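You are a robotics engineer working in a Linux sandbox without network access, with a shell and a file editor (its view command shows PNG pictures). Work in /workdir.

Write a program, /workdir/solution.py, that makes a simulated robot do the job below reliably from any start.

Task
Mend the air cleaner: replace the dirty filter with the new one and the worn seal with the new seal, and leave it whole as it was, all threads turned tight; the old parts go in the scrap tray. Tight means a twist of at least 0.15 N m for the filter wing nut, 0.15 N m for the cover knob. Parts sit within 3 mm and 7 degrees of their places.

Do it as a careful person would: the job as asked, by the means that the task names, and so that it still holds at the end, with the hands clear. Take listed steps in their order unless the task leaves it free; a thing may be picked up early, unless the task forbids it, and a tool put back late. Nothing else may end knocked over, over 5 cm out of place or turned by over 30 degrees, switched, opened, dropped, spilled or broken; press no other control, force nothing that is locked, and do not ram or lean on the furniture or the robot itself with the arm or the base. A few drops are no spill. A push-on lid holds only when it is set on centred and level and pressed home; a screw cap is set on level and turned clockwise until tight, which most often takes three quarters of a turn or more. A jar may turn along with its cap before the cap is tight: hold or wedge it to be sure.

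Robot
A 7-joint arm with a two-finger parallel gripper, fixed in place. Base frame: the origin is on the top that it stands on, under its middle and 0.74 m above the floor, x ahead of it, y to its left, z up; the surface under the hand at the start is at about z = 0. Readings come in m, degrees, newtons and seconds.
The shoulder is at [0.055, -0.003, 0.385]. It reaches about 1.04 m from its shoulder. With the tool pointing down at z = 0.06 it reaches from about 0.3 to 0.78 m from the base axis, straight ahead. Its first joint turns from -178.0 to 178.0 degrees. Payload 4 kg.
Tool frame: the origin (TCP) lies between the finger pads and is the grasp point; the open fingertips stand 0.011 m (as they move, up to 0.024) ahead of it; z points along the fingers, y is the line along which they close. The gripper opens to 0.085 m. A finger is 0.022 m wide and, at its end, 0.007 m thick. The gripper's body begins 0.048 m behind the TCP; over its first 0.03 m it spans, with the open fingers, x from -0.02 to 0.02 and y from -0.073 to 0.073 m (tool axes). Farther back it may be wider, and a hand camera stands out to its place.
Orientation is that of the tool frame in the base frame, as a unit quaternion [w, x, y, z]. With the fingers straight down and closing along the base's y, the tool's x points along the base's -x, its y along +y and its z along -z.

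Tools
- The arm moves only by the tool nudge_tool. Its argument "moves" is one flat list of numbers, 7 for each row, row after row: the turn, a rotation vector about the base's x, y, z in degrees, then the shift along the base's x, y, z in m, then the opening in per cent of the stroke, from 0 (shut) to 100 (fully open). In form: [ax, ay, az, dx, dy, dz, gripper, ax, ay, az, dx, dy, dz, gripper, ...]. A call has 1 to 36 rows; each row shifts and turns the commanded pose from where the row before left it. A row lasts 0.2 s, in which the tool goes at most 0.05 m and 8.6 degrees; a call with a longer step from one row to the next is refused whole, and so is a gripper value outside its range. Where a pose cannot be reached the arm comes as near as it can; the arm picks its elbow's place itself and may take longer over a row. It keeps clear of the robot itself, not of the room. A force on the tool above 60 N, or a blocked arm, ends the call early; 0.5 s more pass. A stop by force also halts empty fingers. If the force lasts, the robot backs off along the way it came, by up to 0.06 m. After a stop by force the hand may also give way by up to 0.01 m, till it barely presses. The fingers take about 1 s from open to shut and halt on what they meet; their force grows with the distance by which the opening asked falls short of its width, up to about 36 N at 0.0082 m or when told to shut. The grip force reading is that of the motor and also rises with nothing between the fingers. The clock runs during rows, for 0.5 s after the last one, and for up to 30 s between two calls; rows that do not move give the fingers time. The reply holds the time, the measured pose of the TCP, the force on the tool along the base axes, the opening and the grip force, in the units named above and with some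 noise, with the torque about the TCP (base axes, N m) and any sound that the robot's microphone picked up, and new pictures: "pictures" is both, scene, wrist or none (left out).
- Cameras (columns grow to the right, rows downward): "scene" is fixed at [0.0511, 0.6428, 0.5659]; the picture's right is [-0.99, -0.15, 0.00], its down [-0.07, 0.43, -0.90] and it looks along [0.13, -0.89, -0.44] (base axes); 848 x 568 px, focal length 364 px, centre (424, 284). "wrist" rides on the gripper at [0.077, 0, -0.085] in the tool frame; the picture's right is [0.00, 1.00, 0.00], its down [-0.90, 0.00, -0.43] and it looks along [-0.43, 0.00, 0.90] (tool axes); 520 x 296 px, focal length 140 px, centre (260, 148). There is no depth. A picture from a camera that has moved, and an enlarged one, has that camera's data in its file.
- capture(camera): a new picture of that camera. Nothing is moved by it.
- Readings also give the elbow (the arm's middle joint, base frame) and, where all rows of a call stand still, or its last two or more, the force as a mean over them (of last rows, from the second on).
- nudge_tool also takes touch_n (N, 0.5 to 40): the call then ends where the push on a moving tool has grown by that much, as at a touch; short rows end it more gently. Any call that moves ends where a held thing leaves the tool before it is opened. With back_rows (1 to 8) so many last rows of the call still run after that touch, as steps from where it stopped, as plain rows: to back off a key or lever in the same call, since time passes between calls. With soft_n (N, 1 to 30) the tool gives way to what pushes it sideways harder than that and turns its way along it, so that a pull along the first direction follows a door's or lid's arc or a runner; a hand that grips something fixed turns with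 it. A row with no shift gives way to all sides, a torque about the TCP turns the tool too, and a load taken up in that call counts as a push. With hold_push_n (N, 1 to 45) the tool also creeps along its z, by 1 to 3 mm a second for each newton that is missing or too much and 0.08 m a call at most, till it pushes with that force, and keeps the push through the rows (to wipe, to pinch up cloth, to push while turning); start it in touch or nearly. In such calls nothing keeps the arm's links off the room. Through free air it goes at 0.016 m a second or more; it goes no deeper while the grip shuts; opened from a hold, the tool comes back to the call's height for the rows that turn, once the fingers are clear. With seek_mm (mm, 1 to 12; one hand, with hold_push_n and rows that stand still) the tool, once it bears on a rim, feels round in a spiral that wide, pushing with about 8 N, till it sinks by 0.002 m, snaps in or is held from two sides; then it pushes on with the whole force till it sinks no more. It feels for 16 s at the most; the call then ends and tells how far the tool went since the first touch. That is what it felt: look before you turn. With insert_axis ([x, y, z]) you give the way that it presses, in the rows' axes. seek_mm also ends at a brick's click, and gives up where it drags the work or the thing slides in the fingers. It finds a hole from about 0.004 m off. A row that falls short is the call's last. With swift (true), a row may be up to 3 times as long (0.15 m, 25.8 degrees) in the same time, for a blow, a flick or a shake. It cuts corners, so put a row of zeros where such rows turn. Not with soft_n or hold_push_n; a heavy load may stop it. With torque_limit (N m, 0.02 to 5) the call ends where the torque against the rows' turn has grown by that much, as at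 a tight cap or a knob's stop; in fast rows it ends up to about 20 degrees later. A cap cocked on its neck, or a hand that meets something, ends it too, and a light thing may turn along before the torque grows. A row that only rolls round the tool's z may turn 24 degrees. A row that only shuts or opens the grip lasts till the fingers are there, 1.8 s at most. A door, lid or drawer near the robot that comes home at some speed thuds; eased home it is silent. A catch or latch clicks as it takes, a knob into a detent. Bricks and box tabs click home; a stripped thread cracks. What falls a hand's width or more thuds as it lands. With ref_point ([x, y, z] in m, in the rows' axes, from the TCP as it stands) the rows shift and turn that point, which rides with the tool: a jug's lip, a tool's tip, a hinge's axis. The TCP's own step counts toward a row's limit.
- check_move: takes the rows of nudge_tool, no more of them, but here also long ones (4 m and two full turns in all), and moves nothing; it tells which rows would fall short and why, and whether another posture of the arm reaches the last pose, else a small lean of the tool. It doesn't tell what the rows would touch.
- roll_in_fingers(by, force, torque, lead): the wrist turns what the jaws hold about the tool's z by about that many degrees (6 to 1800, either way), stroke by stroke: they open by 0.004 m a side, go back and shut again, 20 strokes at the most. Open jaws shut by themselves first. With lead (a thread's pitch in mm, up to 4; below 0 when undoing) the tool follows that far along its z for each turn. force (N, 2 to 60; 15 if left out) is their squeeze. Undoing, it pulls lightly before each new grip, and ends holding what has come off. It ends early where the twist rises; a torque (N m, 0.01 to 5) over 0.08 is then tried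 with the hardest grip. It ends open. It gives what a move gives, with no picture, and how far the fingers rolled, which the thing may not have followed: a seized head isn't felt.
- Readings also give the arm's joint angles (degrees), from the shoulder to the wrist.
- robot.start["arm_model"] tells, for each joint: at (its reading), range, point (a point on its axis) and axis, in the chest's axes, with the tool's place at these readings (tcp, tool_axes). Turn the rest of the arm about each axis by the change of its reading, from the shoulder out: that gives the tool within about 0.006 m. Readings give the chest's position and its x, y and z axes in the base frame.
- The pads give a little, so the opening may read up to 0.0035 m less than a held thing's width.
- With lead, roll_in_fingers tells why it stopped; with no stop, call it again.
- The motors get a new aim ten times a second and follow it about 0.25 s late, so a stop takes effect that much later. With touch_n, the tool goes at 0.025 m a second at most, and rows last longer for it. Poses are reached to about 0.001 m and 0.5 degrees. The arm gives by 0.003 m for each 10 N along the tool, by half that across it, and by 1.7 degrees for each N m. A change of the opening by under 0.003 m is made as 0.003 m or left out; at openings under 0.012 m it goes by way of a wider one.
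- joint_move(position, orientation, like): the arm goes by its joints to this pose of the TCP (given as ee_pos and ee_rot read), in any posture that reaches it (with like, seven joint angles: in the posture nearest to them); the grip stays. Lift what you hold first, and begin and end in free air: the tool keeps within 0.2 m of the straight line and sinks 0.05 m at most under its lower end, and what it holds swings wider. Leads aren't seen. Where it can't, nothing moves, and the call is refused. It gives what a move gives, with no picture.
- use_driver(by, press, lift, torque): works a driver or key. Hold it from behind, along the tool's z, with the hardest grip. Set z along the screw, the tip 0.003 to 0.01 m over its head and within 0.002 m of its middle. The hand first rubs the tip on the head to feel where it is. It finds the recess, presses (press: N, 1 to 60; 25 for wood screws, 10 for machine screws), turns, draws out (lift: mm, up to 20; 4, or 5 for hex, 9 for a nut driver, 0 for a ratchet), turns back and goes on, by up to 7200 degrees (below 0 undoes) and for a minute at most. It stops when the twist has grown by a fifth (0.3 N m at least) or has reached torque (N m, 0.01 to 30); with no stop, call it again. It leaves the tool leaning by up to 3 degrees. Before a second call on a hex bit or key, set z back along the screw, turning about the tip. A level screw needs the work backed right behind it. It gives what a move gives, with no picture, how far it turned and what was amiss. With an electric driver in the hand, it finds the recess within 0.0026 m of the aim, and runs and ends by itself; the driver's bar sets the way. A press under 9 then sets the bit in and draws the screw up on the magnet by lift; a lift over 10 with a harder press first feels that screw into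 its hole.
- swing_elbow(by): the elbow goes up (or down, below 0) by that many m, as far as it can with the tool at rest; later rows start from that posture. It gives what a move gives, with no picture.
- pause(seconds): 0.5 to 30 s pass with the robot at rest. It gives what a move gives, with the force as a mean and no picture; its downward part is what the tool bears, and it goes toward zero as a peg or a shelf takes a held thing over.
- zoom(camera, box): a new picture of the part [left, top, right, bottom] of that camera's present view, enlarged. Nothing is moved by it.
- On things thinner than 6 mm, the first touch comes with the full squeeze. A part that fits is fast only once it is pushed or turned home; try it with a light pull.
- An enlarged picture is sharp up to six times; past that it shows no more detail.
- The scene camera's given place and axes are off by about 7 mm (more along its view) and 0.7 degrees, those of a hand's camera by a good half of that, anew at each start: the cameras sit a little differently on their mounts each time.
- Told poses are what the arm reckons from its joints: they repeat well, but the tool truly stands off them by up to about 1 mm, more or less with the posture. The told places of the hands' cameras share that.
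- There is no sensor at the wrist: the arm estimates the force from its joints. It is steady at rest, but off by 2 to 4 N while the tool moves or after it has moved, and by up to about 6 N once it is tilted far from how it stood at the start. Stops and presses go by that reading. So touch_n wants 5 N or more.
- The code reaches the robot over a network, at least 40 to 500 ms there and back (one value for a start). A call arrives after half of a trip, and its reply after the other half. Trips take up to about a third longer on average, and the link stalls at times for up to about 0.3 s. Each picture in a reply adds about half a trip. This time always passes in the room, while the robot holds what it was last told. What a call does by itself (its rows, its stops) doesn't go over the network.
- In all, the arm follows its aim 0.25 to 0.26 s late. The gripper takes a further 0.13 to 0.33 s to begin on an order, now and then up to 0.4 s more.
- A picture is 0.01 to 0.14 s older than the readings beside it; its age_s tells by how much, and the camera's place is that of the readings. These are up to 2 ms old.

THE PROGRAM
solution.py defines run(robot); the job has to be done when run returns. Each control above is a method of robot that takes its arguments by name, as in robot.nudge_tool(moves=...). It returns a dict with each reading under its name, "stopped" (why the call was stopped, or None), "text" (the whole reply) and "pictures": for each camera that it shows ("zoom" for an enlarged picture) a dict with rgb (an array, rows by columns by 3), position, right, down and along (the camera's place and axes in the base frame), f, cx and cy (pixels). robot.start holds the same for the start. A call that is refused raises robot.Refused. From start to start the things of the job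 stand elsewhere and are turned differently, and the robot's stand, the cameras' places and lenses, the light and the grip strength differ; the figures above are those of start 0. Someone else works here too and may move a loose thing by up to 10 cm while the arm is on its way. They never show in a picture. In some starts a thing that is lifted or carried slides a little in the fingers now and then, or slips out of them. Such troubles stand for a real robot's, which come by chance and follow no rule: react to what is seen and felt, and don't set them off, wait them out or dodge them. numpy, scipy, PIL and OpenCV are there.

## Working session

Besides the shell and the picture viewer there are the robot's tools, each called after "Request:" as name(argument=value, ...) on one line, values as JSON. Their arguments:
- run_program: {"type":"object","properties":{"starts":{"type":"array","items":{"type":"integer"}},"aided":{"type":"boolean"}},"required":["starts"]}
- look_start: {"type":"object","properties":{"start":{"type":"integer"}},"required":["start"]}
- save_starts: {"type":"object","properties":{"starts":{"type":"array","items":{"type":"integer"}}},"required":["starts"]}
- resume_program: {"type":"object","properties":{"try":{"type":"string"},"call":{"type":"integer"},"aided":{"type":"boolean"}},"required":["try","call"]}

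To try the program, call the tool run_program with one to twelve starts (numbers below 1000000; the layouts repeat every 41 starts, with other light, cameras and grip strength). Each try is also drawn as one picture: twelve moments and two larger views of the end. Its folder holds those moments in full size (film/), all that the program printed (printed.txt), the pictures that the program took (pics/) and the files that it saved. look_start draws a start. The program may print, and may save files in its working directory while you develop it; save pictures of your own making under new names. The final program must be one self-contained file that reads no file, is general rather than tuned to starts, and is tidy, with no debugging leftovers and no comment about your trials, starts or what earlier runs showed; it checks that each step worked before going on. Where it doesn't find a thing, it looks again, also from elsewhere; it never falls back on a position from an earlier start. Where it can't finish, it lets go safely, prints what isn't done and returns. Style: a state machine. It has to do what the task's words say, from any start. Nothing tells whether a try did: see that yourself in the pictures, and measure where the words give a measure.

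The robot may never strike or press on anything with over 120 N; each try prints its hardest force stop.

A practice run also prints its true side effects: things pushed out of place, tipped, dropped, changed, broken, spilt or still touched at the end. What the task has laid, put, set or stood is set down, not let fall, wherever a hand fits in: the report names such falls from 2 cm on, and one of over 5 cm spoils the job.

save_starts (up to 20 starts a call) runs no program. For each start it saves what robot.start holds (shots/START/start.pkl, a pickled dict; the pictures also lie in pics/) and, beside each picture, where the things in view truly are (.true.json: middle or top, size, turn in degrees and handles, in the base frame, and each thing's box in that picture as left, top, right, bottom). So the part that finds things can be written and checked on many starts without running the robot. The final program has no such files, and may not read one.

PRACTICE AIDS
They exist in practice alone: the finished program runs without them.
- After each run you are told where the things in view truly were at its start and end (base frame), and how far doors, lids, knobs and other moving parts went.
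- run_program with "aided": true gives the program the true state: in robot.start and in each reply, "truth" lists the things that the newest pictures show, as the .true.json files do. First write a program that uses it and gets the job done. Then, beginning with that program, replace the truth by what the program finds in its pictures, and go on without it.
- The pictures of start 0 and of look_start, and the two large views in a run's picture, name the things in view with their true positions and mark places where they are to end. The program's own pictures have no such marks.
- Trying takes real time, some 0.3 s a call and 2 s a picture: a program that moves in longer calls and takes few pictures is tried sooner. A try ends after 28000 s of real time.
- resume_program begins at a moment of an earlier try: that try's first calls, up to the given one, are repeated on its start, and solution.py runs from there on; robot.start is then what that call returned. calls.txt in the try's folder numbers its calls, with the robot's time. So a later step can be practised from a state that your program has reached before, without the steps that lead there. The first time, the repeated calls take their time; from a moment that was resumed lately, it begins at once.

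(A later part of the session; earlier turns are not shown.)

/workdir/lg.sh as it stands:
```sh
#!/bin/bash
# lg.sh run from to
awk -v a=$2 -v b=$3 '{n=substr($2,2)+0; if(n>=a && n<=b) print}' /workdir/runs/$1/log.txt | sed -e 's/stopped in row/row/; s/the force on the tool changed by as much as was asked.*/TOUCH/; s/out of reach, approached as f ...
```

```bash
cd /workdir; ./lg.sh 035_start10 346 372 | grep -v " n 3 " | cut -c1-130; echo; ./lg.sh 035_start10 456 466 | grep -v " n 3 " | cut -c1-130; for s in 7 20 4 10; do grep -B3 "STATE check \(knob\|wing\)" runs/035_start$s/log.txt | grep -A2 "0.3}" | sed 's/  */ /g; s/torque_limit/tl/' | cut -c1-150; done
```

```text
 722.4 #347 M held new filter d[-0.7 -0.1 -0.3] pitch 1.7 sure 0.95 TRUE [-1.5 0.1 -0.8] tilt 2
 724.8 #348 n 5 [559.0 -237.9 196.3] yaw -25.4 lean 13.5 F [1.3, -0.4, -2.0] T -0.1 w 56.0 ff 36 j 15 -18 33 15 
 731.6 #349 n 30 {'tn': 6} [559.4 -237.3 113.4] yaw -25.4 lean 13.5 F [0.1, -1.5, -0.4] T 0.03 w 56.0 ff 36 j 10 -21 21 18 
 734.2 #350 n 9 {'tn': 5} [560.8 -238.0 109.5] yaw -25.3 lean 13.5 F [3.0, -1.3, 2.6] T -0.01 w 56.0 ff 36 j 10 -21 21 19 
 736.1 #351 n 1 [560.3 -237.8 109.1] yaw -25.4 lean 13.6 F [1.0, -2.1, -0.7] T -0.05 w 72.0 ff 0 j 10 -21 21 19 
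 736.1 #351 STATE press new filter
 738.1 #352 n 6 [559.5 -238.1 183.3] yaw -25.3 lean 13.2 F [-0.5, 1.8, -2.2] T -0.2 w 72.0 ff 0 j 14 -18 31 16 
 739.8 #353 n 4 [559.8 -238.8 183.4] yaw -25.4 lean 0.1 F [-1.3, 0.0, 0.3] T -0.11 w 72.0 ff 0 j 17 -15 54 11 
 743.2 #355 n 1 [560.1 -238.4 180.9] yaw -25.4 lean 0.1 F [-1.3, 0.1, 0.5] T -0.07 w 19.9 ff 0 j 17 -15 54 11 
 745.4 #356 n 7 [560.3 -238.5 132.2] yaw -25.4 lean 0.1 F [1.0, -2.5, -0.8] T 0.11 w 19.9 ff 0 j 15 -16 48 12 
 751.5 #357 n 26 [562.8 -238.9 117.8] yaw -25.3 lean 0.8 F [-0.4, -1.9, 11.0] T -0.02 w 19.9 ff 0 j 15 -16 46 12 
 753.7 #358 n 7 [562.8 -238.9 117.5] yaw -25.3 lean 0.7 F [-2.9, -0.6, 18.3] T -0.01 w 19.9 ff 1 j 15 -16 46 12 
 755.9 #359 n 7 [563.1 -239.1 117.3] yaw -25.3 lean 0.6 F [-5.4, 0.6, 25.4] T 0.0 w 20.3 ff 1 j 15 -16 46 12 
 758.0 #360 n 6 [563.2 -239.3 117.0] yaw -25.3 lean 0.4 F [-7.1, 1.2, 30.7] T -0.01 w 20.3 ff 2 j 15 -16 46 12 
 761.6 #361 n 14 [560.3 -238.6 132.3] yaw -25.4 lean 0.1 F [0.6, -2.0, -1.1] T -0.14 w 19.9 ff 0 j 15 -16 48 12 
 761.6 #361 SETBACK press Setback the new filter does not go home
 761.6 #363 truth [0.56, -0.238, 0.068] 3 [0.042, 0.094] stud [560.1 -237.9 0.0]
 761.6 #363 STATE recover new filter
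 764.7 #364 n 1 [560.0 -238.4 132.1] yaw -25.4 lean 0.1 F [0.5, -1.7, -0.7] T -0.05 w 78.5 ff 0 j 15 -16 48 12 
 766.5 #365 n 5 [560.3 -238.3 178.7] yaw -25.4 lean 0.1 F [0.1, -2.4, -0.7] T -0.16 w 78.5 ff 0 j 16 -14 54 11 
 766.5 #365 STATE choose new filter
 766.5 #365 STATE press new filter
 768.4 #366 n 1 [560.4 -238.2 178.7] yaw -25.4 lean 0.1 F [0.3, -2.6, -0.4] T -0.16 w 19.9 ff 0 j 16 -14 54 11 
 770.7 #367 n 7 [560.3 -237.9 132.4] yaw -25.4 lean 0.1 F [-1.1, -2.6, -1.3] T 0.14 w 19.9 ff 0 j 15 -15 48 12 
 776.7 #368 n 26 [562.0 -238.8 115.9] yaw -25.4 lean 0.4 F [0.1, -1.5, 9.3] T -0.02 w 19.9 ff 0 j 16 -17 46 13 
 778.9 #369 n 7 [562.0 -239.2 113.5] yaw -25.4 lean 0.3 F [-1.0, -0.9, 11.4] T -0.01 w 19.9 ff 0 j 16 -17 46 13 
 781.2 #370 n 7 [562.2 -238.7 112.2] yaw -25.4 lean 0.3 F [-2.9, 0.0, 17.0] T -0.01 w 19.9 ff 1 j 16 -17 46 13 
 784.6 #371 n 13 [560.1 -238.1 132.0] yaw -25.4 lean 0.0 F [0.1, -2.7, -0.8] T -0.19 w 19.9 ff 0 j 16 -17 48 13 
 784.6 #371 STATE check new filter
 786.4 #372 n 5 [559.9 -238.3 190.0] yaw -25.4 lean 0.1 F [0.0, -1.9, -2.0] T -0.13 w 19.9 ff 0 j 17 -15 55 11 

 993.5 #456 P [249.0 -290.1 108.8] rel 0 lean 0 cost 0.02
 996.8 #457 n 10 [248.8 -289.9 183.1] yaw -56.5 lean 0.0 F [0.5, -0.8, -0.7] T -0.08 w 65.5 ff 0 j -7 6 30 -5 
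 999.6 #460 M cover [249.2 -289.8 0.0] d[0.2 0.2] yaw 4 sure 0.91 TRUE [-0.2 0.8 -0.0] tilt 0
1002.0 #461 n 5 [249.3 -289.3 128.3] yaw -56.5 lean -0.1 F [0.5, -1.0, -0.2] T -0.09 w 65.5 ff 0 j -5 7 20 -6 
1004.0 #462 n 6 {'tn': 6} [248.8 -290.0 108.9] yaw -56.5 lean -0.1 F [-1.0, -1.2, -0.8] T -0.05 w 65.5 ff 0 j -4 8 17 -7 
1006.2 #463 n 1 [248.9 -290.1 109.2] yaw -56.8 lean 0.0 F [-1.3, -1.3, -0.7] T -0.04 w 0.0 ff 26 j -4 7 17 -7 
1006.2 #463 SETBACK pick_up Setback the fingers missed the cover
1006.2 #465 truth [0.198, -0.365, 0.049] 0 [0.0, 0.098] stud [559.3 -237.4 0.0]
1006.2 #465 STATE recover cover
1009.1 #466 n 1 [248.8 -290.2 109.1] yaw -56.8 lean -0.1 F [-1.3, -1.2, -0.8] T -0.02 w 60.4 ff 0 j -4 7 17 -7 
 822.7 #413 . nudge 26 {'tl': 0.3} [381.8 -324.6 114.2] yaw 14.5 lean 0.1 F [0.5, 1.0, 1.5] T 0.05 w 17.3 ff 24 j3567 -9 12 32 49 stopped in row 6: th
 826.5 #414 . nudge 16 {'tl': 0.35} [381.6 -324.6 114.2] yaw -14.1 lean 0.2 F [1.5, 2.3, 0.3] T 0.58 w 18.4 ff 24 j3567 -2 2 31 29 
 827.9 #415 . nudge 1 [381.7 -324.6 114.2] yaw -15.2 lean 0.2 F [0.9, 2.6, 0.5] T 0.11 w 49.0 ff 0 j3567 -1 2 31 28 
--
1057.1 #533 . nudge 20 {'tl': 0.3} [380.9 -324.3 159.4] yaw 4.4 lean 0.0 F [1.5, 1.5, 1.0] T -0.09 w 29.9 ff 24 j3567 -10 10 39 40 stopped in row 3: t
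1061.6 #534 . nudge 16 {'tl': 0.35} [381.7 -324.3 159.5] yaw -16.6 lean 0.1 F [-0.4, 2.7, 0.8] T 0.06 w 29.2 ff 24 j3567 -5 5 38 24 stopped in row 13:
1062.9 #535 . nudge 1 [381.7 -324.3 159.4] yaw -16.4 lean 0.1 F [-0.1, 3.0, 0.5] T 0.1 w 50.0 ff 0 j3567 -5 5 38 24 
 873.3 #412 . nudge 25 {'tl': 0.3} [400.9 -295.1 114.5] yaw 6.5 lean 0.4 F [-1.1, 0.6, -0.2] T -0.05 w 17.5 ff 30 j3567 -6 7 31 40 stopped in row 8: t
 877.2 #413 . nudge 16 {'tl': 0.35} [401.2 -295.0 114.4] yaw -22.0 lean 0.0 F [-1.5, -1.3, 0.1] T 0.71 w 18.8 ff 30 j3567 1 -1 31 20 
 878.7 #414 . nudge 1 [401.3 -294.8 114.2] yaw -23.2 lean 0.0 F [-1.4, -0.5, -0.4] T -0.27 w 48.8 ff 0 j3567 1 -2 31 19 
--
1108.7 #523 . nudge 26 {'tl': 0.3} [399.3 -295.6 160.4] yaw 24.8 lean 0.4 F [0.5, 0.9, -1.2] T -0.21 w 29.0 ff 30 j3567 -19 19 38 48 stopped in row 5:
1112.6 #524 . nudge 16 {'tl': 0.35} [400.2 -295.1 160.1] yaw -3.8 lean 0.0 F [-3.1, 3.9, -1.5] T 0.42 w 29.0 ff 30 j3567 -11 11 38 26 
1113.9 #525 . nudge 1 [400.8 -295.3 160.1] yaw -5.0 lean 0.0 F [-0.6, 3.5, -1.6] T -0.02 w 50.2 ff 0 j3567 -11 11 38 25 
 856.7 #439 . nudge 26 {'tl': 0.3} [444.4 -382.1 113.8] yaw -129.4 lean -0.0 F [2.1, 0.0, -1.3] T 0.02 w 17.2 ff 28 j3567 -16 18 45 -98 stopped in row
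 861.0 #440 . nudge 16 {'tl': 0.35} [443.4 -382.9 113.8] yaw -144.5 lean -0.3 F [3.1, 1.1, 0.0] T 0.03 w 18.3 ff 27 j3567 -12 13 44 -109 stopped in ro
 862.4 #441 . nudge 1 [443.4 -382.9 113.8] yaw -144.5 lean -0.3 F [1.8, 0.7, 0.0] T -0.03 w 49.1 ff 0 j3567 -12 13 44 -109 
--
1101.5 #559 . nudge 20 {'tl': 0.3} [444.1 -383.1 159.5] yaw 4.5 lean -0.2 F [-1.2, 0.8, -0.2] T -0.23 w 30.0 ff 28 j3567 -27 27 52 29 stopped in row 3
1104.8 #560 . nudge 16 {'tl': 0.35} [444.5 -383.2 159.4] yaw -12.9 lean 0.1 F [0.4, 1.8, 0.2] T -0.02 w 28.9 ff 28 j3567 -23 22 51 15 stopped in row 1
1106.0 #561 . nudge 1 [444.5 -383.2 159.3] yaw -12.9 lean 0.1 F [0.2, 1.6, 0.2] T -0.09 w 50.7 ff 0 j3567 -23 22 51 15 
 980.7 #447 . nudge 26 {'tl': 0.3} [560.4 -237.7 113.7] yaw 29.4 lean 0.4 F [0.7, -2.0, -1.6] T -0.22 w 17.3 ff 37 j3567 -55 57 62 16 stopped in row 7
 982.4 #448 . nudge 16 {'tl': 0.35} [560.4 -237.6 113.7] yaw 25.5 lean 0.1 F [-1.1, -3.0, -2.9] T -0.12 w 17.7 ff 37 j3567 -54 56 62 12 stopped in row
 984.2 #449 . nudge 1 [560.4 -237.6 113.6] yaw 25.7 lean 0.1 F [-1.1, -3.0, -3.4] T -0.03 w 49.6 ff 0 j3567 -54 56 62 12 
--
1241.6 #570 . nudge 12 {'tl': 0.3} [559.5 -237.1 159.5] yaw -115.9 lean -0.1 F [0.6, -0.2, -0.4] T 0.07 w 28.9 ff 37 j3567 17 -16 51 -77 stopped in ro
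1246.0 #571 . nudge 16 {'tl': 0.35} [559.6 -237.3 159.4] yaw -144.8 lean -0.2 F [1.3, -2.6, 0.1] T -0.09 w 28.9 ff 36 j3567 24 -23 53 -101 stopped in 
1247.6 #572 . nudge 1 [559.6 -237.3 159.4] yaw -144.8 lean -0.2 F [0.7, -3.7, -0.2] T -0.12 w 50.3 ff 0 j3567 24 -23 53 -101 
```

```bash
cd /workdir; cat build.sh; wc -l src/*; cat src/a_base.py src/b_parts.py
```

```text
#!/bin/bash
# build.sh final | build.sh dev [resume-pickle]
cd /workdir
cat src/a_base.py src/b_parts.py src/c_vision.py src/d_bench.py src/e_arm.py src/f_job.py > solution.py
if [ "$1" != final ]; then cat dev/wrap.py >> solution.py; echo "RESUME = '$2'" >> solution.py; fi
python -m pyflakes solution.py 2>/dev/null | head; python -c "import ast;ast.parse(open('solution.py').read())"; wc -l solution.py
  142 src/a_base.py
   89 src/b_parts.py
  339 src/c_vision.py
  173 src/d_bench.py
  162 src/e_arm.py
  596 src/f_job.py
 1501 total
"""Service the air cleaner: swap its filter and seal, then close it up tight.

Lengths are in metres, angles in degrees, poses in the robot's base frame.  A part's own frame has
its origin in the middle of its underside and z along its bore.
"""
import contextlib
import functools
import itertools
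import math
from dataclasses import dataclass, field
from enum import Enum, auto

import cv2
import numpy as np
from scipy import ndimage
from scipy.optimize import least_squares
from scipy.spatial.transform import Rotation

UP = np.array([0.0, 0.0, 1.0])


class Setback(Exception):
    """A step did not work out; the state machine may try it again."""


# ---------------------------------------------------------------------------------------------
# Geometry
# ---------------------------------------------------------------------------------------------

def rot_z(angle):
    c, s = math.cos(math.radians(angle)), math.sin(math.radians(angle))
    return np.array([[c, -s, 0], [s, c, 0], [0, 0, 1]])


def rot_y(angle):
    c, s = math.cos(math.radians(angle)), math.sin(math.radians(angle))
    return np.array([[c, 0, s], [0, 1, 0], [-s, 0, c]])


def wrap(angle, period=360):
    return (angle + period / 2) % period - period / 2


def at_height(point, z):
    return np.array([point[0], point[1], z])


def apart(a, b):
    """Horizontal distance."""
    return math.hypot(a[0] - b[0], a[1] - b[1])


def circle(radius, z, count=64):
    angle = np.arange(count) * 2 * np.pi / count
    return np.stack([radius * np.cos(angle), radius * np.sin(angle), np.full(count, z)], 1)


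def lathe(*profile):
    """Corner points of a convex solid of revolution with these (radius, z) rings."""
    return np.vstack([circle(radius, z) for radius, z in profile])


def box(xs, ys, zs):
    return np.array(list(itertools.product(xs, ys, zs)), float)


@dataclass
class Pose:
    p: np.ndarray
    R: np.ndarray = field(default_factory=lambda: np.eye(3))

    def __matmul__(self, other):
        return Pose(self.p + self.R @ other.p, self.R @ other.R)

    def inverse(self):
        return Pose(-self.R.T @ self.p, self.R.T)

    def apply(self, points):
        return points @ self.R.T + self.p

    def moved(self, shift):
        return Pose(self.p + shift, self.R)

    @property
    def yaw(self):
        """Heading of the x axis, read off the y axis so that it holds at any lean."""
        side = np.cross(UP, self.R[:, 0]) @ self.R[:, 1]
        y = self.R[:, 1] * (1 if side >= 0 else -1)
        return math.degrees(math.atan2(-y[0], y[1]))


# ---------------------------------------------------------------------------------------------
# The robot's build
# ---------------------------------------------------------------------------------------------

SHOULDER = np.array([0.06, 0.0, 0.385])
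UPPER_ARM, FOREARM, WRIST_TO_TCP = 0.4208, 0.3143, 0.3095
STROKE = 0.085
PAD_HALF_WIDTH, PAD_LENGTH = 0.011, 0.0375
CAMERA_IN_TOOL = Pose(np.array([0.077, 0.0, -0.085]),
                      np.array([[0, -0.903, -0.43], [1, 0, 0], [0, -0.43, 0.903]]))


def tool_axes(yaw, lean=0.0):
    """Fingers down with the camera towards `yaw`; a lean swings them that way, the camera up."""
    return rot_z(yaw) @ rot_y(-lean) @ np.diag([1.0, -1.0, -1.0])


def lean_of(pose):
    return math.degrees(math.atan2(pose.R[2, 0], -pose.R[2, 2]))


def bearing(point):
    return math.degrees(math.atan2(point[1] - SHOULDER[1], point[0] - SHOULDER[0]))


def polar(angle, radius, z):
    return at_height(SHOULDER, z) + rot_z(angle)[:, 0] * radius


def fingertip(width):
    """How far the fingertips stand ahead of the TCP at this opening."""
    return math.sqrt(0.0575 ** 2 - (0.037 - (STROKE - width) / 2) ** 2) - 0.033


def finger_boxes(width):
    """The fingers and the front of the gripper as (xs, ys, zs) ranges in the tool frame."""
    half, tip = width / 2, fingertip(width)
    boxes = [((-0.02, 0.02), (-0.05, 0.05), (-0.07, -0.048)),
             ((-0.036, 0.036), (-0.045, 0.045), (-0.11, -0.075))]
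    for side in (1, -1):
        boxes += [((-0.011, 0.011), (side * half, side * (half + 0.008)), (tip - PAD_LENGTH, tip)),
                  ((-0.014, 0.014), (side * half, side * (half + 0.02)), (tip - 0.05, tip - 0.02)),
                  ((-0.019, 0.019), (side * (half + 0.002), side * (half + 0.03)), (-0.07, tip - 0.045)),
                  ((-0.02, 0.02), (side * 0.03, side * 0.073), (-0.095, -0.05))]
    return boxes


WRIST_BOXES = [((0.04, 0.10), (-0.02, 0.02), (-0.125, -0.085)),
               ((-0.055, -0.035), (-0.02, 0.02), (-0.125, -0.087)),
               ((0.0, 0.08), (-0.046, 0.046), (-0.175, -0.145)),
               ((-0.042, 0.042), (-0.042, 0.042), (-0.35, -0.11))]


# ---------------------------------------------------------------------------------------------
# The parts
# ---------------------------------------------------------------------------------------------

@dataclass(frozen=True, eq=False)
class Part:
    name: str
    radius: float
    height: float
    pieces: tuple              # convex solids that make up its outline
    rings: tuple               # other sharp circles: (radius, z, +1 if the tint is higher inside)
    tint: tuple                # weights of red, green and blue that set it off from its background
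    hue: tuple                 # ranges of ln(R/G) and of ln(G/B) on it
    patch: tuple               # (inner radius, outer radius, z) of the ring that shows this hue
    seat: float = 0.0          # height of its underside when fitted
    grip_width: float = 0.0
    grip_level: float = 0.0    # how far above its underside the fingertips end
    squeeze: float = 0.0       # the opening to ask for when holding it
    leans: tuple = (0,)        # leans of the hand that can work it on the stud, best first
    lead: float = 0.0          # pitch of its thread
    free_run: float = 0.0      # how far above its seat it rests before its thread or push fit takes
    period: float = 0.0        # the turn after which it looks the same, 0 if round


def knob_ribs():
    rib = np.vstack([box((0.013,), (-0.003, 0.003), (0.0102, 0.0218)),
                     box((0.0163,), (-0.0013, 0.0013), (0.0102, 0.0218))])
    return tuple(rib @ rot_z(angle).T for angle in np.arange(22.5, 360, 45))


def nut_wings():
    wing = np.array([(x, y, z) for y in (-0.0017, 0.0017) for x, z in
                     ((0.007, 0.002), (0.007, 0.009), (0.0115, 0.017), (0.018, 0.017), (0.02, 0.012))])
    return wing, wing @ rot_z(180).T


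def seal(name, tint, hue):
    return Part(name, 0.023, 0.010, (lathe((0.023, 0), (0.023, 0.010)),), ((0.0133, 0.010, -1),),
                tint, hue, (0.014, 0.022, 0.008), seat=0.030, grip_width=0.046, grip_level=0.002,
                squeeze=0.041, leans=(30, 40, 50, 58, -30), free_run=0.015)


def filter_element(name, hue, free_run=0.0):
    return Part(name, 0.029, 0.048, (lathe((0.029, 0.045), (0.029, 0.048)),), ((0.0047, 0.048, -1),),
                (1, 0, -1.2), hue, (0.008, 0.027, 0.048), seat=0.040, grip_width=0.058,
                grip_level=0.034, leans=(0, 15, 25, 35, 45, -20), free_run=free_run)


TAN = ((0.10, 0.55), (0.15, 0.70))
NEW_SEAL = seal("new seal", (-1, 1.5, -0.5), ((-2.5, -0.25), (0.08, 1.2)))
WORN_SEAL = seal("worn seal", (1, 0, -1.3), TAN)
NEW_FILTER = filter_element("new filter", ((0.45, 1.5), (0.55, 2.5)), free_run=NEW_SEAL.free_run)
DIRTY_FILTER = filter_element("dirty filter", TAN)
NUT = Part("wing nut", 0.020, 0.017,
           (lathe((0.0095, 0), (0.0095, 0.0078), (0.0083, 0.009)), *nut_wings()), (),
           (0.3, 0.7, -1), ((-0.05, 0.55), (0.2, 3.0)), (0.005, 0.010, 0.008), seat=0.088,
           grip_width=0.019, grip_level=0.0017, lead=0.00125, free_run=0.007, period=180)
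COVER = Part("cover", 0.0495, 0.098,
             (lathe((0.0497, 0.002), (0.046, 0.080), (0.042, 0.084)),
              lathe((0.020, 0.084), (0.020, 0.097), (0.019, 0.098))), ((0.004, 0.098, -1),),
             (1, -0.7, -0.3), ((0.45, 2.5), (-0.3, 0.55)), (0.026, 0.042, 0.07), seat=0.030,
             grip_width=0.040, grip_level=0.0862)
KNOB = Part("knob", 0.016, 0.023,
            (lathe((0.011, 0), (0.011, 0.0093)), lathe((0.0146, 0.0093), (0.0146, 0.022), (0.0137, 0.023)),
             *knob_ribs()), (),
            (-0.5, -0.25, -0.25), ((-0.20, 0.30), (-0.20, 0.35)), (0.0, 0.013, 0.020), seat=0.128,
            grip_width=0.030, grip_level=0.008, lead=0.001, free_run=0.0065, period=45)
PAN = Part("base", 0.053, 0.040, (), ((0.050, 0.030, 1), (0.051, 0.040, -1)),
           (0.33, 0.33, 0.33), ((-0.20, 0.35), (-0.20, 0.40)), (0.025, 0.058, 0.030))

STUD_TIP = 0.137
PLATE_RADIUS = 0.10
TRAY_SIZE, TRAY_HEIGHT, TRAY_WALL, TRAY_FLOOR = np.array([0.19, 0.14]), 0.03, 0.01, 0.004


@functools.cache
def grip_on(part, lean):
    """Pose of the tool in the frame of an upright part that it holds with this lean."""
    axes, tip = tool_axes(0, lean), fingertip(part.grip_width)
    pad = box(np.linspace(-PAD_HALF_WIDTH, PAD_HALF_WIDTH, 23), (0,),
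              np.linspace(tip - PAD_LENGTH, tip, 38)) @ axes.T
    level = part.grip_level - pad[:, 2].min()
    return Pose(np.array([-pad[pad[:, 2] + level <= part.height, 0].mean(), 0, level]), axes)


def envelope(part):
    return lathe((part.radius, 0), (part.radius, part.height))[::4]
```

```bash
cd /workdir; cat src/c_vision.py
```

```text
# ---------------------------------------------------------------------------------------------
# Seeing
# ---------------------------------------------------------------------------------------------

def sample(image, pixels):
    """Interpolate an image at an array of (column, row) places; zero outside it."""
    pixels = (pixels - 0.5).astype(np.float32)
    return cv2.remap(image, pixels[..., 0], pixels[..., 1], cv2.INTER_LINEAR)


def ramp(value, low, high):
    return np.clip((value - low) / (high - low), 0, 1)


def band(value, limits, soft=0.06):
    return ramp(value, limits[0] - soft, limits[0] + soft) * ramp(value, limits[1] + soft, limits[1] - soft)


class View:
    """A picture with its camera.  A wrist view also knows which pixels the hand hides."""

    def __init__(self, picture, mount=None, width=None):
        self.rgb = cv2.GaussianBlur(picture["rgb"].astype(np.float32), (0, 0), 0.7)
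        self.focal, self.centre = picture["f"], np.array([picture["cx"], picture["cy"]])
        axes = np.stack([picture["right"], picture["down"], picture["along"]], 1)
        self.camera = self.told = Pose(np.array(picture["position"]), Rotation.from_matrix(axes).as_matrix())
        self.width = width
        self.clear = np.ones(self.rgb.shape[:2], np.float32)
        logs = np.log(self.rgb + 6)
        self.light = logs.mean(-1)
        self.red_green, self.green_blue = logs[..., 0] - logs[..., 1], logs[..., 1] - logs[..., 2]
        if mount is not None:
            self.remount(mount)

    @property
    def hand(self):
        return self.told @ CAMERA_IN_TOOL.inverse()

    def shift_camera(self, mount):
        """Correct the told camera by `mount`: a shift and a rotation vector in its own axes."""
        self.camera = self.told @ Pose(mount[:3], Rotation.from_rotvec(mount[3:]).as_matrix())

    def remount(self, mount):
        self.shift_camera(mount)
        self.clear[:] = 1
        for ranges in finger_boxes(self.width):
            self.hide(self.hand.apply(box(*ranges)))

    def hide(self, points):
        corners = cv2.convexHull(np.clip(self.project(points), -3000, 3000).astype(np.int32))
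        cv2.fillConvexPoly(self.clear, corners, 0)
        cv2.polylines(self.clear, [corners], True, 0, 5)

    def project(self, points):
        local = (points - self.camera.p) @ self.camera.R
        return self.centre + self.focal * local[..., :2] / np.maximum(local[..., 2:], 1e-3)

    def pixel_size(self, point):
        return max((point - self.camera.p) @ self.camera.R[:, 2], 0.02) / self.focal

    def coloured_like(self, part):
        return (band(self.red_green, part.hue[0]) * band(self.green_blue, part.hue[1])).astype(np.float32)

    def bench_top(self):
        """How much each pixel looks like the bare bench, the bluest broad surface within reach."""
        blue = cv2.GaussianBlur(-self.red_green - self.green_blue, (0, 0), 0.8)
        spots = self.project(np.array([[polar(angle, radius, 0) for angle in range(-110, 111, 2)]
                                       for radius in np.arange(0.2, 0.85, 0.02)]))
        seen = sample(self.clear, spots) > 0.99
        if seen.sum() < 50:
            return np.zeros_like(blue)
        blues, lights = sample(blue, spots)[seen], sample(self.light, spots)[seen]
        level = np.median(blues[blues > np.percentile(blues, 92) - 0.12])
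        light = np.median(lights[blues > level - 0.1])
        return (band(blue - level, (-0.16, 0.3), 0.04) * ramp(self.light - light, 0.65, 0.5)
                * self.clear).astype(np.float32)


class Grid:
    """Square cells over a stretch of the bench; arrays on it are indexed [y, x]."""

    def __init__(self, middle, half, step):
        self.step = step
        self.xs, self.ys = (m + np.arange(-h, h + step / 2, step) for m, h in
                            zip(middle[:2], np.broadcast_to(half, 2)))
        self.x, self.y = np.meshgrid(self.xs, self.ys)

    def points(self, z=0.0):
        return np.stack([self.x, self.y, np.full(self.x.shape, z)], -1)

    def distance(self, point):
        return np.hypot(self.x - point[0], self.y - point[1])

    def pixels(self, points):
        return (points[..., :2] - (self.xs[0], self.ys[0])) / self.step + 0.5

    def best(self, score):
        cell = np.unravel_index(np.argmax(score), score.shape)
        return np.array([self.x[cell], self.y[cell], 0.0]), float(score[cell])


def mean_over(kernel, values, valid):
    """Mean of the valid values under a kernel at every cell, and the share that was valid."""
    kernel = kernel.astype(np.float32) / kernel.sum()
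    share = cv2.filter2D(valid, -1, kernel, borderType=cv2.BORDER_CONSTANT)
    total = cv2.filter2D(values * valid, -1, kernel, borderType=cv2.BORDER_CONSTANT)
    return total / np.maximum(share, 0.05), share


def colour_match(view, part, grid, support):
    """For each cell, how well the part standing there explains the colours; NaN where unseen."""
    inner, outer, z = part.patch
    margin = PLATE_RADIUS if part is PAN else part.radius * 1.1
    reach = Grid((0, 0), math.ceil(margin * 1.5 / grid.step) * grid.step, grid.step).distance((0, 0))
    pixels = view.project(grid.points(support + z))
    colour, valid = sample(view.coloured_like(part), pixels), sample(view.clear, pixels)
    inside, share = mean_over((reach >= inner) & (reach <= outer), colour, valid)
    around, _ = mean_over((reach >= margin) & (reach <= margin * 1.5), colour, valid)
    return np.where(share > 0.6, inside - around, np.nan)


def agreed(scores):
    """Per cell the mean of the two best views, so that a hidden view does no harm."""
    ranked = -np.sort(-np.array(scores), axis=0)
    best = np.nan_to_num(ranked[0], nan=-1.0)
    if len(scores) == 1:
        return best
    return (best + np.where(np.isnan(ranked[1]), 0.6 * best, ranked[1])) / 2


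def outline(view, part, pose, spacing=5):
    """Points on the part's visible edges (own frame), with the picture direction of falling tint."""
    eye = pose.inverse().apply(view.camera.p)
    hulls, points, normals = [], [np.zeros((0, 3))], [np.zeros((0, 2))]
    for piece in part.pieces:
        pixels = view.project(pose.apply(piece))
        order = cv2.convexHull(pixels.astype(np.float32), returnPoints=False)[:, 0]
        hulls.append((piece[order], pixels[order]))

    def uncovered(found, skip=None):
        pixels = view.project(pose.apply(found))
        keep = np.ones(len(found), bool)
        for index, (_, hull) in enumerate(hulls):
            if index != skip:
                contour = hull.astype(np.float32)
                keep &= [cv2.pointPolygonTest(contour, tuple(map(float, p)), True) < -1.5 for p in pixels]
        return keep

    for index, (corners, pixels) in enumerate(hulls):
        sides = np.roll(pixels, -1, 0) - pixels
        lengths = np.linalg.norm(sides, axis=1) + 1e-9
        ends = np.cumsum(lengths)
        along = np.arange(spacing / 2, ends[-1], spacing)
        side = np.searchsorted(ends, along)
        share = (1 - (ends[side] - along) / lengths[side])[:, None]
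        found = corners[side] * (1 - share) + np.roll(corners, -1, 0)[side] * share
        normal = sides[side][:, ::-1] * (1, -1) / lengths[side][:, None]
        normal *= np.sign(np.sum((pixels[side] - pixels.mean(0)) * normal, 1))[:, None]
        keep = uncovered(found, index) if len(found) else np.zeros(0, bool)
        points.append(found[keep])
        normals.append(normal[keep])
    for radius, z, sign in part.rings:
        count = int(np.clip(2 * np.pi * radius / view.pixel_size(pose.p) / spacing, 12, 120))
        found = circle(radius, z, count)
        pixels = view.project(pose.apply(found))
        normal = (np.roll(pixels, -1, 0) - np.roll(pixels, 1, 0))[:, ::-1] * (1, -1)
        normal *= sign * np.sign(np.sum((pixels - pixels.mean(0)) * normal, 1))[:, None]
        normal /= np.linalg.norm(normal, axis=1, keepdims=True) + 1e-9
        # A bore's wall shows only where it faces the camera, its dark depth only where it does not.
        facing = np.sum((found - eye)[:, :2] * found[:, :2], 1) / radius / abs(eye[2] - z)
        keep = facing > 0.05 if part is PAN else (facing < 0.05) | (radius < 0.01)
        points.append(found[keep])
        normals.append(normal[keep])
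    points, normals = np.vstack(points), np.vstack(normals)
    if len(points):
        keep = sample(view.clear, view.project(pose.apply(points))[None])[0] > 0.99
        points, normals = points[keep], normals[keep]
    return points, normals


def trace(view, part, pose, reach):
    """Find the picture's edges within `reach` (m) of the part's outline.

    Returns the model points, the pixels found for them, their normals and which ones are sharp.
    """
    points, normals = outline(view, part, pose)
    if not len(points):
        return points, normals, normals, np.zeros(0, bool)
    pixels = view.project(pose.apply(points))
    span = max(2.0, reach / view.pixel_size(pose.apply(UP * part.height)))
    steps = np.arange(-span - 1, span + 1.01, 0.5)
    places = pixels[:, None] + normals[:, None] * steps[:, None]
    profile = sample(view.rgb @ np.float32(part.tint), places)
    valid = sample(view.clear, places) > 0.99
    fall = (profile[:, :-4] - profile[:, 4:]) * (valid[:, :-4] & valid[:, 4:])
    steps = steps[2:-2]
    peak = np.clip(np.argmax(fall * (1 - 0.4 * (steps / span) ** 2), 1), 1, len(steps) - 2)
    before, top, after = (fall[np.arange(len(peak)), peak + k] for k in (-1, 0, 1))
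    offset = steps[peak] + 0.25 * np.clip((before - after) / np.minimum(before - 2 * top + after, -1e-6), -2, 2)
    sharp = (top > 3.5) & (top >= before) & (top >= after)
    return points, pixels + normals * offset[:, None], normals, sharp


def misfit(view, pose, traced):
    """Distances (mm) from the outline at this pose to the traced edges."""
    points, pixels, normals, sharp = traced
    error = np.sum((view.project(pose.apply(points)) - pixels) * normals, 1)
    return (error * view.pixel_size(pose.apply(points.mean(0))) * 1000)[sharp] if len(points) else error


def fit_outline(view, part, place, spreads, reach):
    """Adjust the numbers that `place` turns into a pose until the outline lies on the picture's edges.

    `spreads` says how far from zero each number is likely to be.  Returns the numbers and the share
    of the outline that the picture bears out.
    """
    spreads = np.array(spreads, float)
    scaled = np.zeros(len(spreads))
    for stage in (reach, reach / 2, reach / 4, 0.001, 0.001):
        traced = trace(view, part, place(scaled * spreads), stage)
        if traced[3].sum() < 10:
            return scaled * spreads, 0.0
        scaled = least_squares(lambda x: np.r_[misfit(view, place(x * spreads), traced), 0.3 * x], scaled,
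                               loss="cauchy", f_scale=max(0.25, stage * 200), max_nfev=25).x
    pose = place(scaled * spreads)
    traced = trace(view, part, pose, 0.002)
    close = abs(misfit(view, pose, traced)) < max(0.5, 700 * view.pixel_size(pose.p))
    return scaled * spreads, close.sum() / max(len(traced[3]), 25)


def best_overlay(view, part, poses, shifts):
    """The pose and the shift, of those given, that lay the outline best on the picture's edges."""
    step = np.linalg.norm(shifts[1] - shifts[0]) / view.pixel_size(poses[0].p)
    tint = cv2.GaussianBlur(view.rgb @ np.float32(part.tint), (0, 0), max(0.8, 0.5 * step))
    fall = -np.dstack([cv2.Sobel(tint, -1, 1, 0), cv2.Sobel(tint, -1, 0, 1)]) / 8
    fall *= (view.clear / np.sqrt((fall ** 2).sum(-1) + (4 / max(2, step)) ** 2))[..., None]
    best = -1.0, poses[0], shifts[0]
    for pose in poses:
        points, normals = outline(view, part, pose, spacing=8)
        if len(points) >= 10:
            agreement = (sample(fall, view.project(pose.apply(points) + shifts[:, None])) * normals).sum(-1)
            scores = (np.maximum(agreement, 0) ** 3).mean(1)
            if scores.max() > best[0]:
                best = scores.max(), pose, shifts[scores.argmax()]
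    return best[1:]


def turns_of(part, pose):
    """The poses that a part which is not round could be in, turned about its own axis."""
    turns = np.arange(-part.period / 2, part.period / 2, 5) if part.period else [0]
    return [pose @ Pose(np.zeros(3), rot_z(turn)) for turn in turns]


def has_colour(view, part, pose):
    inner, outer, z = part.patch
    pixels = view.project(pose.apply(circle((inner + outer) / 2, z)))[None]
    seen = sample(view.clear, pixels)
    return (sample(view.coloured_like(part), pixels) * seen).sum() > 0.3 * seen.sum() > 0


def measure_standing(view, part, near, within):
    """Pose of a part that stands upright at the height of `near`, and how sure that is (0 to 1)."""
    step = max(0.001, within / 20)
    shifts = Grid((0, 0), within, step).points().reshape(-1, 3)
    guess, shift = best_overlay(view, part, turns_of(part, Pose(near)), shifts)

    def place(x):
        return Pose(near + shift + (x[0], x[1], 0), guess.R @ rot_z(x[2]))

    numbers, sure = fit_outline(view, part, place, (0.005, 0.005, 8), 0.002 + step)
    return place(numbers), sure * has_colour(view, part, place(numbers))


def measure_held(view, part, expected):
    """Pose in the tool frame of the part between the pads, and how sure that is (0 to 1).

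    One picture tells depth poorly, so that is left alone unless the part has plainly slid.
    """
    hand = view.hand
    pivot = expected.apply(UP * (part.grip_level + part.height) / 2)
    squash = Pose(np.zeros(3), np.diag([1, min(1, view.width / part.grip_width) if part is NEW_SEAL else 1, 1]))
    results = []
    for span, spreads in ((0.001, (0.003, 0.0005, 1e-6, 1e-3, 8)), (0.014, (0.003, 0.0005, 0.003, 3, 8))):
        slides = Grid((0, 0), span, 0.001).points().reshape(-1, 3)[:, (0, 2, 1)] * (1, 1, span > 0.001)
        guess, shift = best_overlay(view, part, turns_of(part, hand @ squash @ expected), slides @ hand.R.T)

        def in_hand(x):
            swing = Pose(pivot + shift @ hand.R + x[:3], rot_y(x[3])) @ Pose(-pivot)
            return swing @ hand.inverse() @ guess @ Pose(np.zeros(3), rot_z(x[4]))

        numbers, sure = fit_outline(view, part, lambda x: hand @ in_hand(x), spreads, 0.0025)
        results.append((in_hand(numbers), sure * has_colour(view, part, hand @ in_hand(numbers))))
        if results[-1][1] > 0.6 and np.linalg.norm(results[-1][0].p - expected.p) < 0.0018:
            return results[-1]
    return max(results, key=lambda result: result[1])


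def calibrate_mount(views, spot):
    """Find the wrist camera's true seat, and the cover's place, from several views of the cover."""
    spreads = np.array([0.004] * 3 + [0.006] * 3 + [0.03] * 2)
    scaled = np.zeros(8)

    def settle(x):
        for view in views:
            view.shift_camera((x * spreads)[:6])
        return Pose(spot + (*(x * spreads)[6:], 0))

    def errors(x, traced):
        pose = settle(x)
        return np.concatenate([misfit(view, pose, edges) for view, edges in zip(views, traced)] + [x])

    for reach in (0.016, 0.008, 0.004, 0.0015, 0.001):
        traced = [trace(view, COVER, settle(scaled), reach) for view in views]
        scaled = least_squares(errors, scaled, args=(traced,), loss="cauchy", f_scale=max(0.4, reach * 200)).x
    pose = settle(scaled)
    sure = min(np.sum(abs(misfit(view, pose, edges)) < 0.6) / max(len(edges[3]), 25)
               for view, edges in zip(views, traced))
    return (scaled * spreads)[:6], pose.p, sure


def tray_match(views, grid, last=None):
    """Best (pose, score) for the tray: a patch of its size that is not bench, with bench around it."""
    pixels = [view.project(grid.points(TRAY_HEIGHT / 2)) for view in views]
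    valid = sum(sample(view.clear, uv) for view, uv in zip(views, pixels))
    bench = sum(sample(view.bench_top(), uv) for view, uv in zip(views, pixels)) / np.maximum(valid, 1e-3)
    valid = np.minimum(valid, 1)
    cells = Grid((0, 0), math.ceil(0.16 / grid.step) * grid.step, grid.step).points()
    best = Pose(np.zeros(3)), -1.0
    for yaw in range(0, 180, 3):
        beyond = (abs((cells @ rot_z(yaw))[..., :2]) - TRAY_SIZE / 2).max(-1)
        inside, share = mean_over(beyond < -0.004, bench, valid)
        around, rim = mean_over((beyond > 0.004) & (beyond < 0.03), bench, valid)
        moved = 0 if last is None else ramp(grid.distance(last), 0.015, 0.03)
        spot, score = grid.best(np.where((share > 0.45) & (rim > 0.35), around - inside - 0.15 * moved, -1))
        if score > best[1]:
            best = Pose(spot, rot_z(yaw)), score
    return best
```

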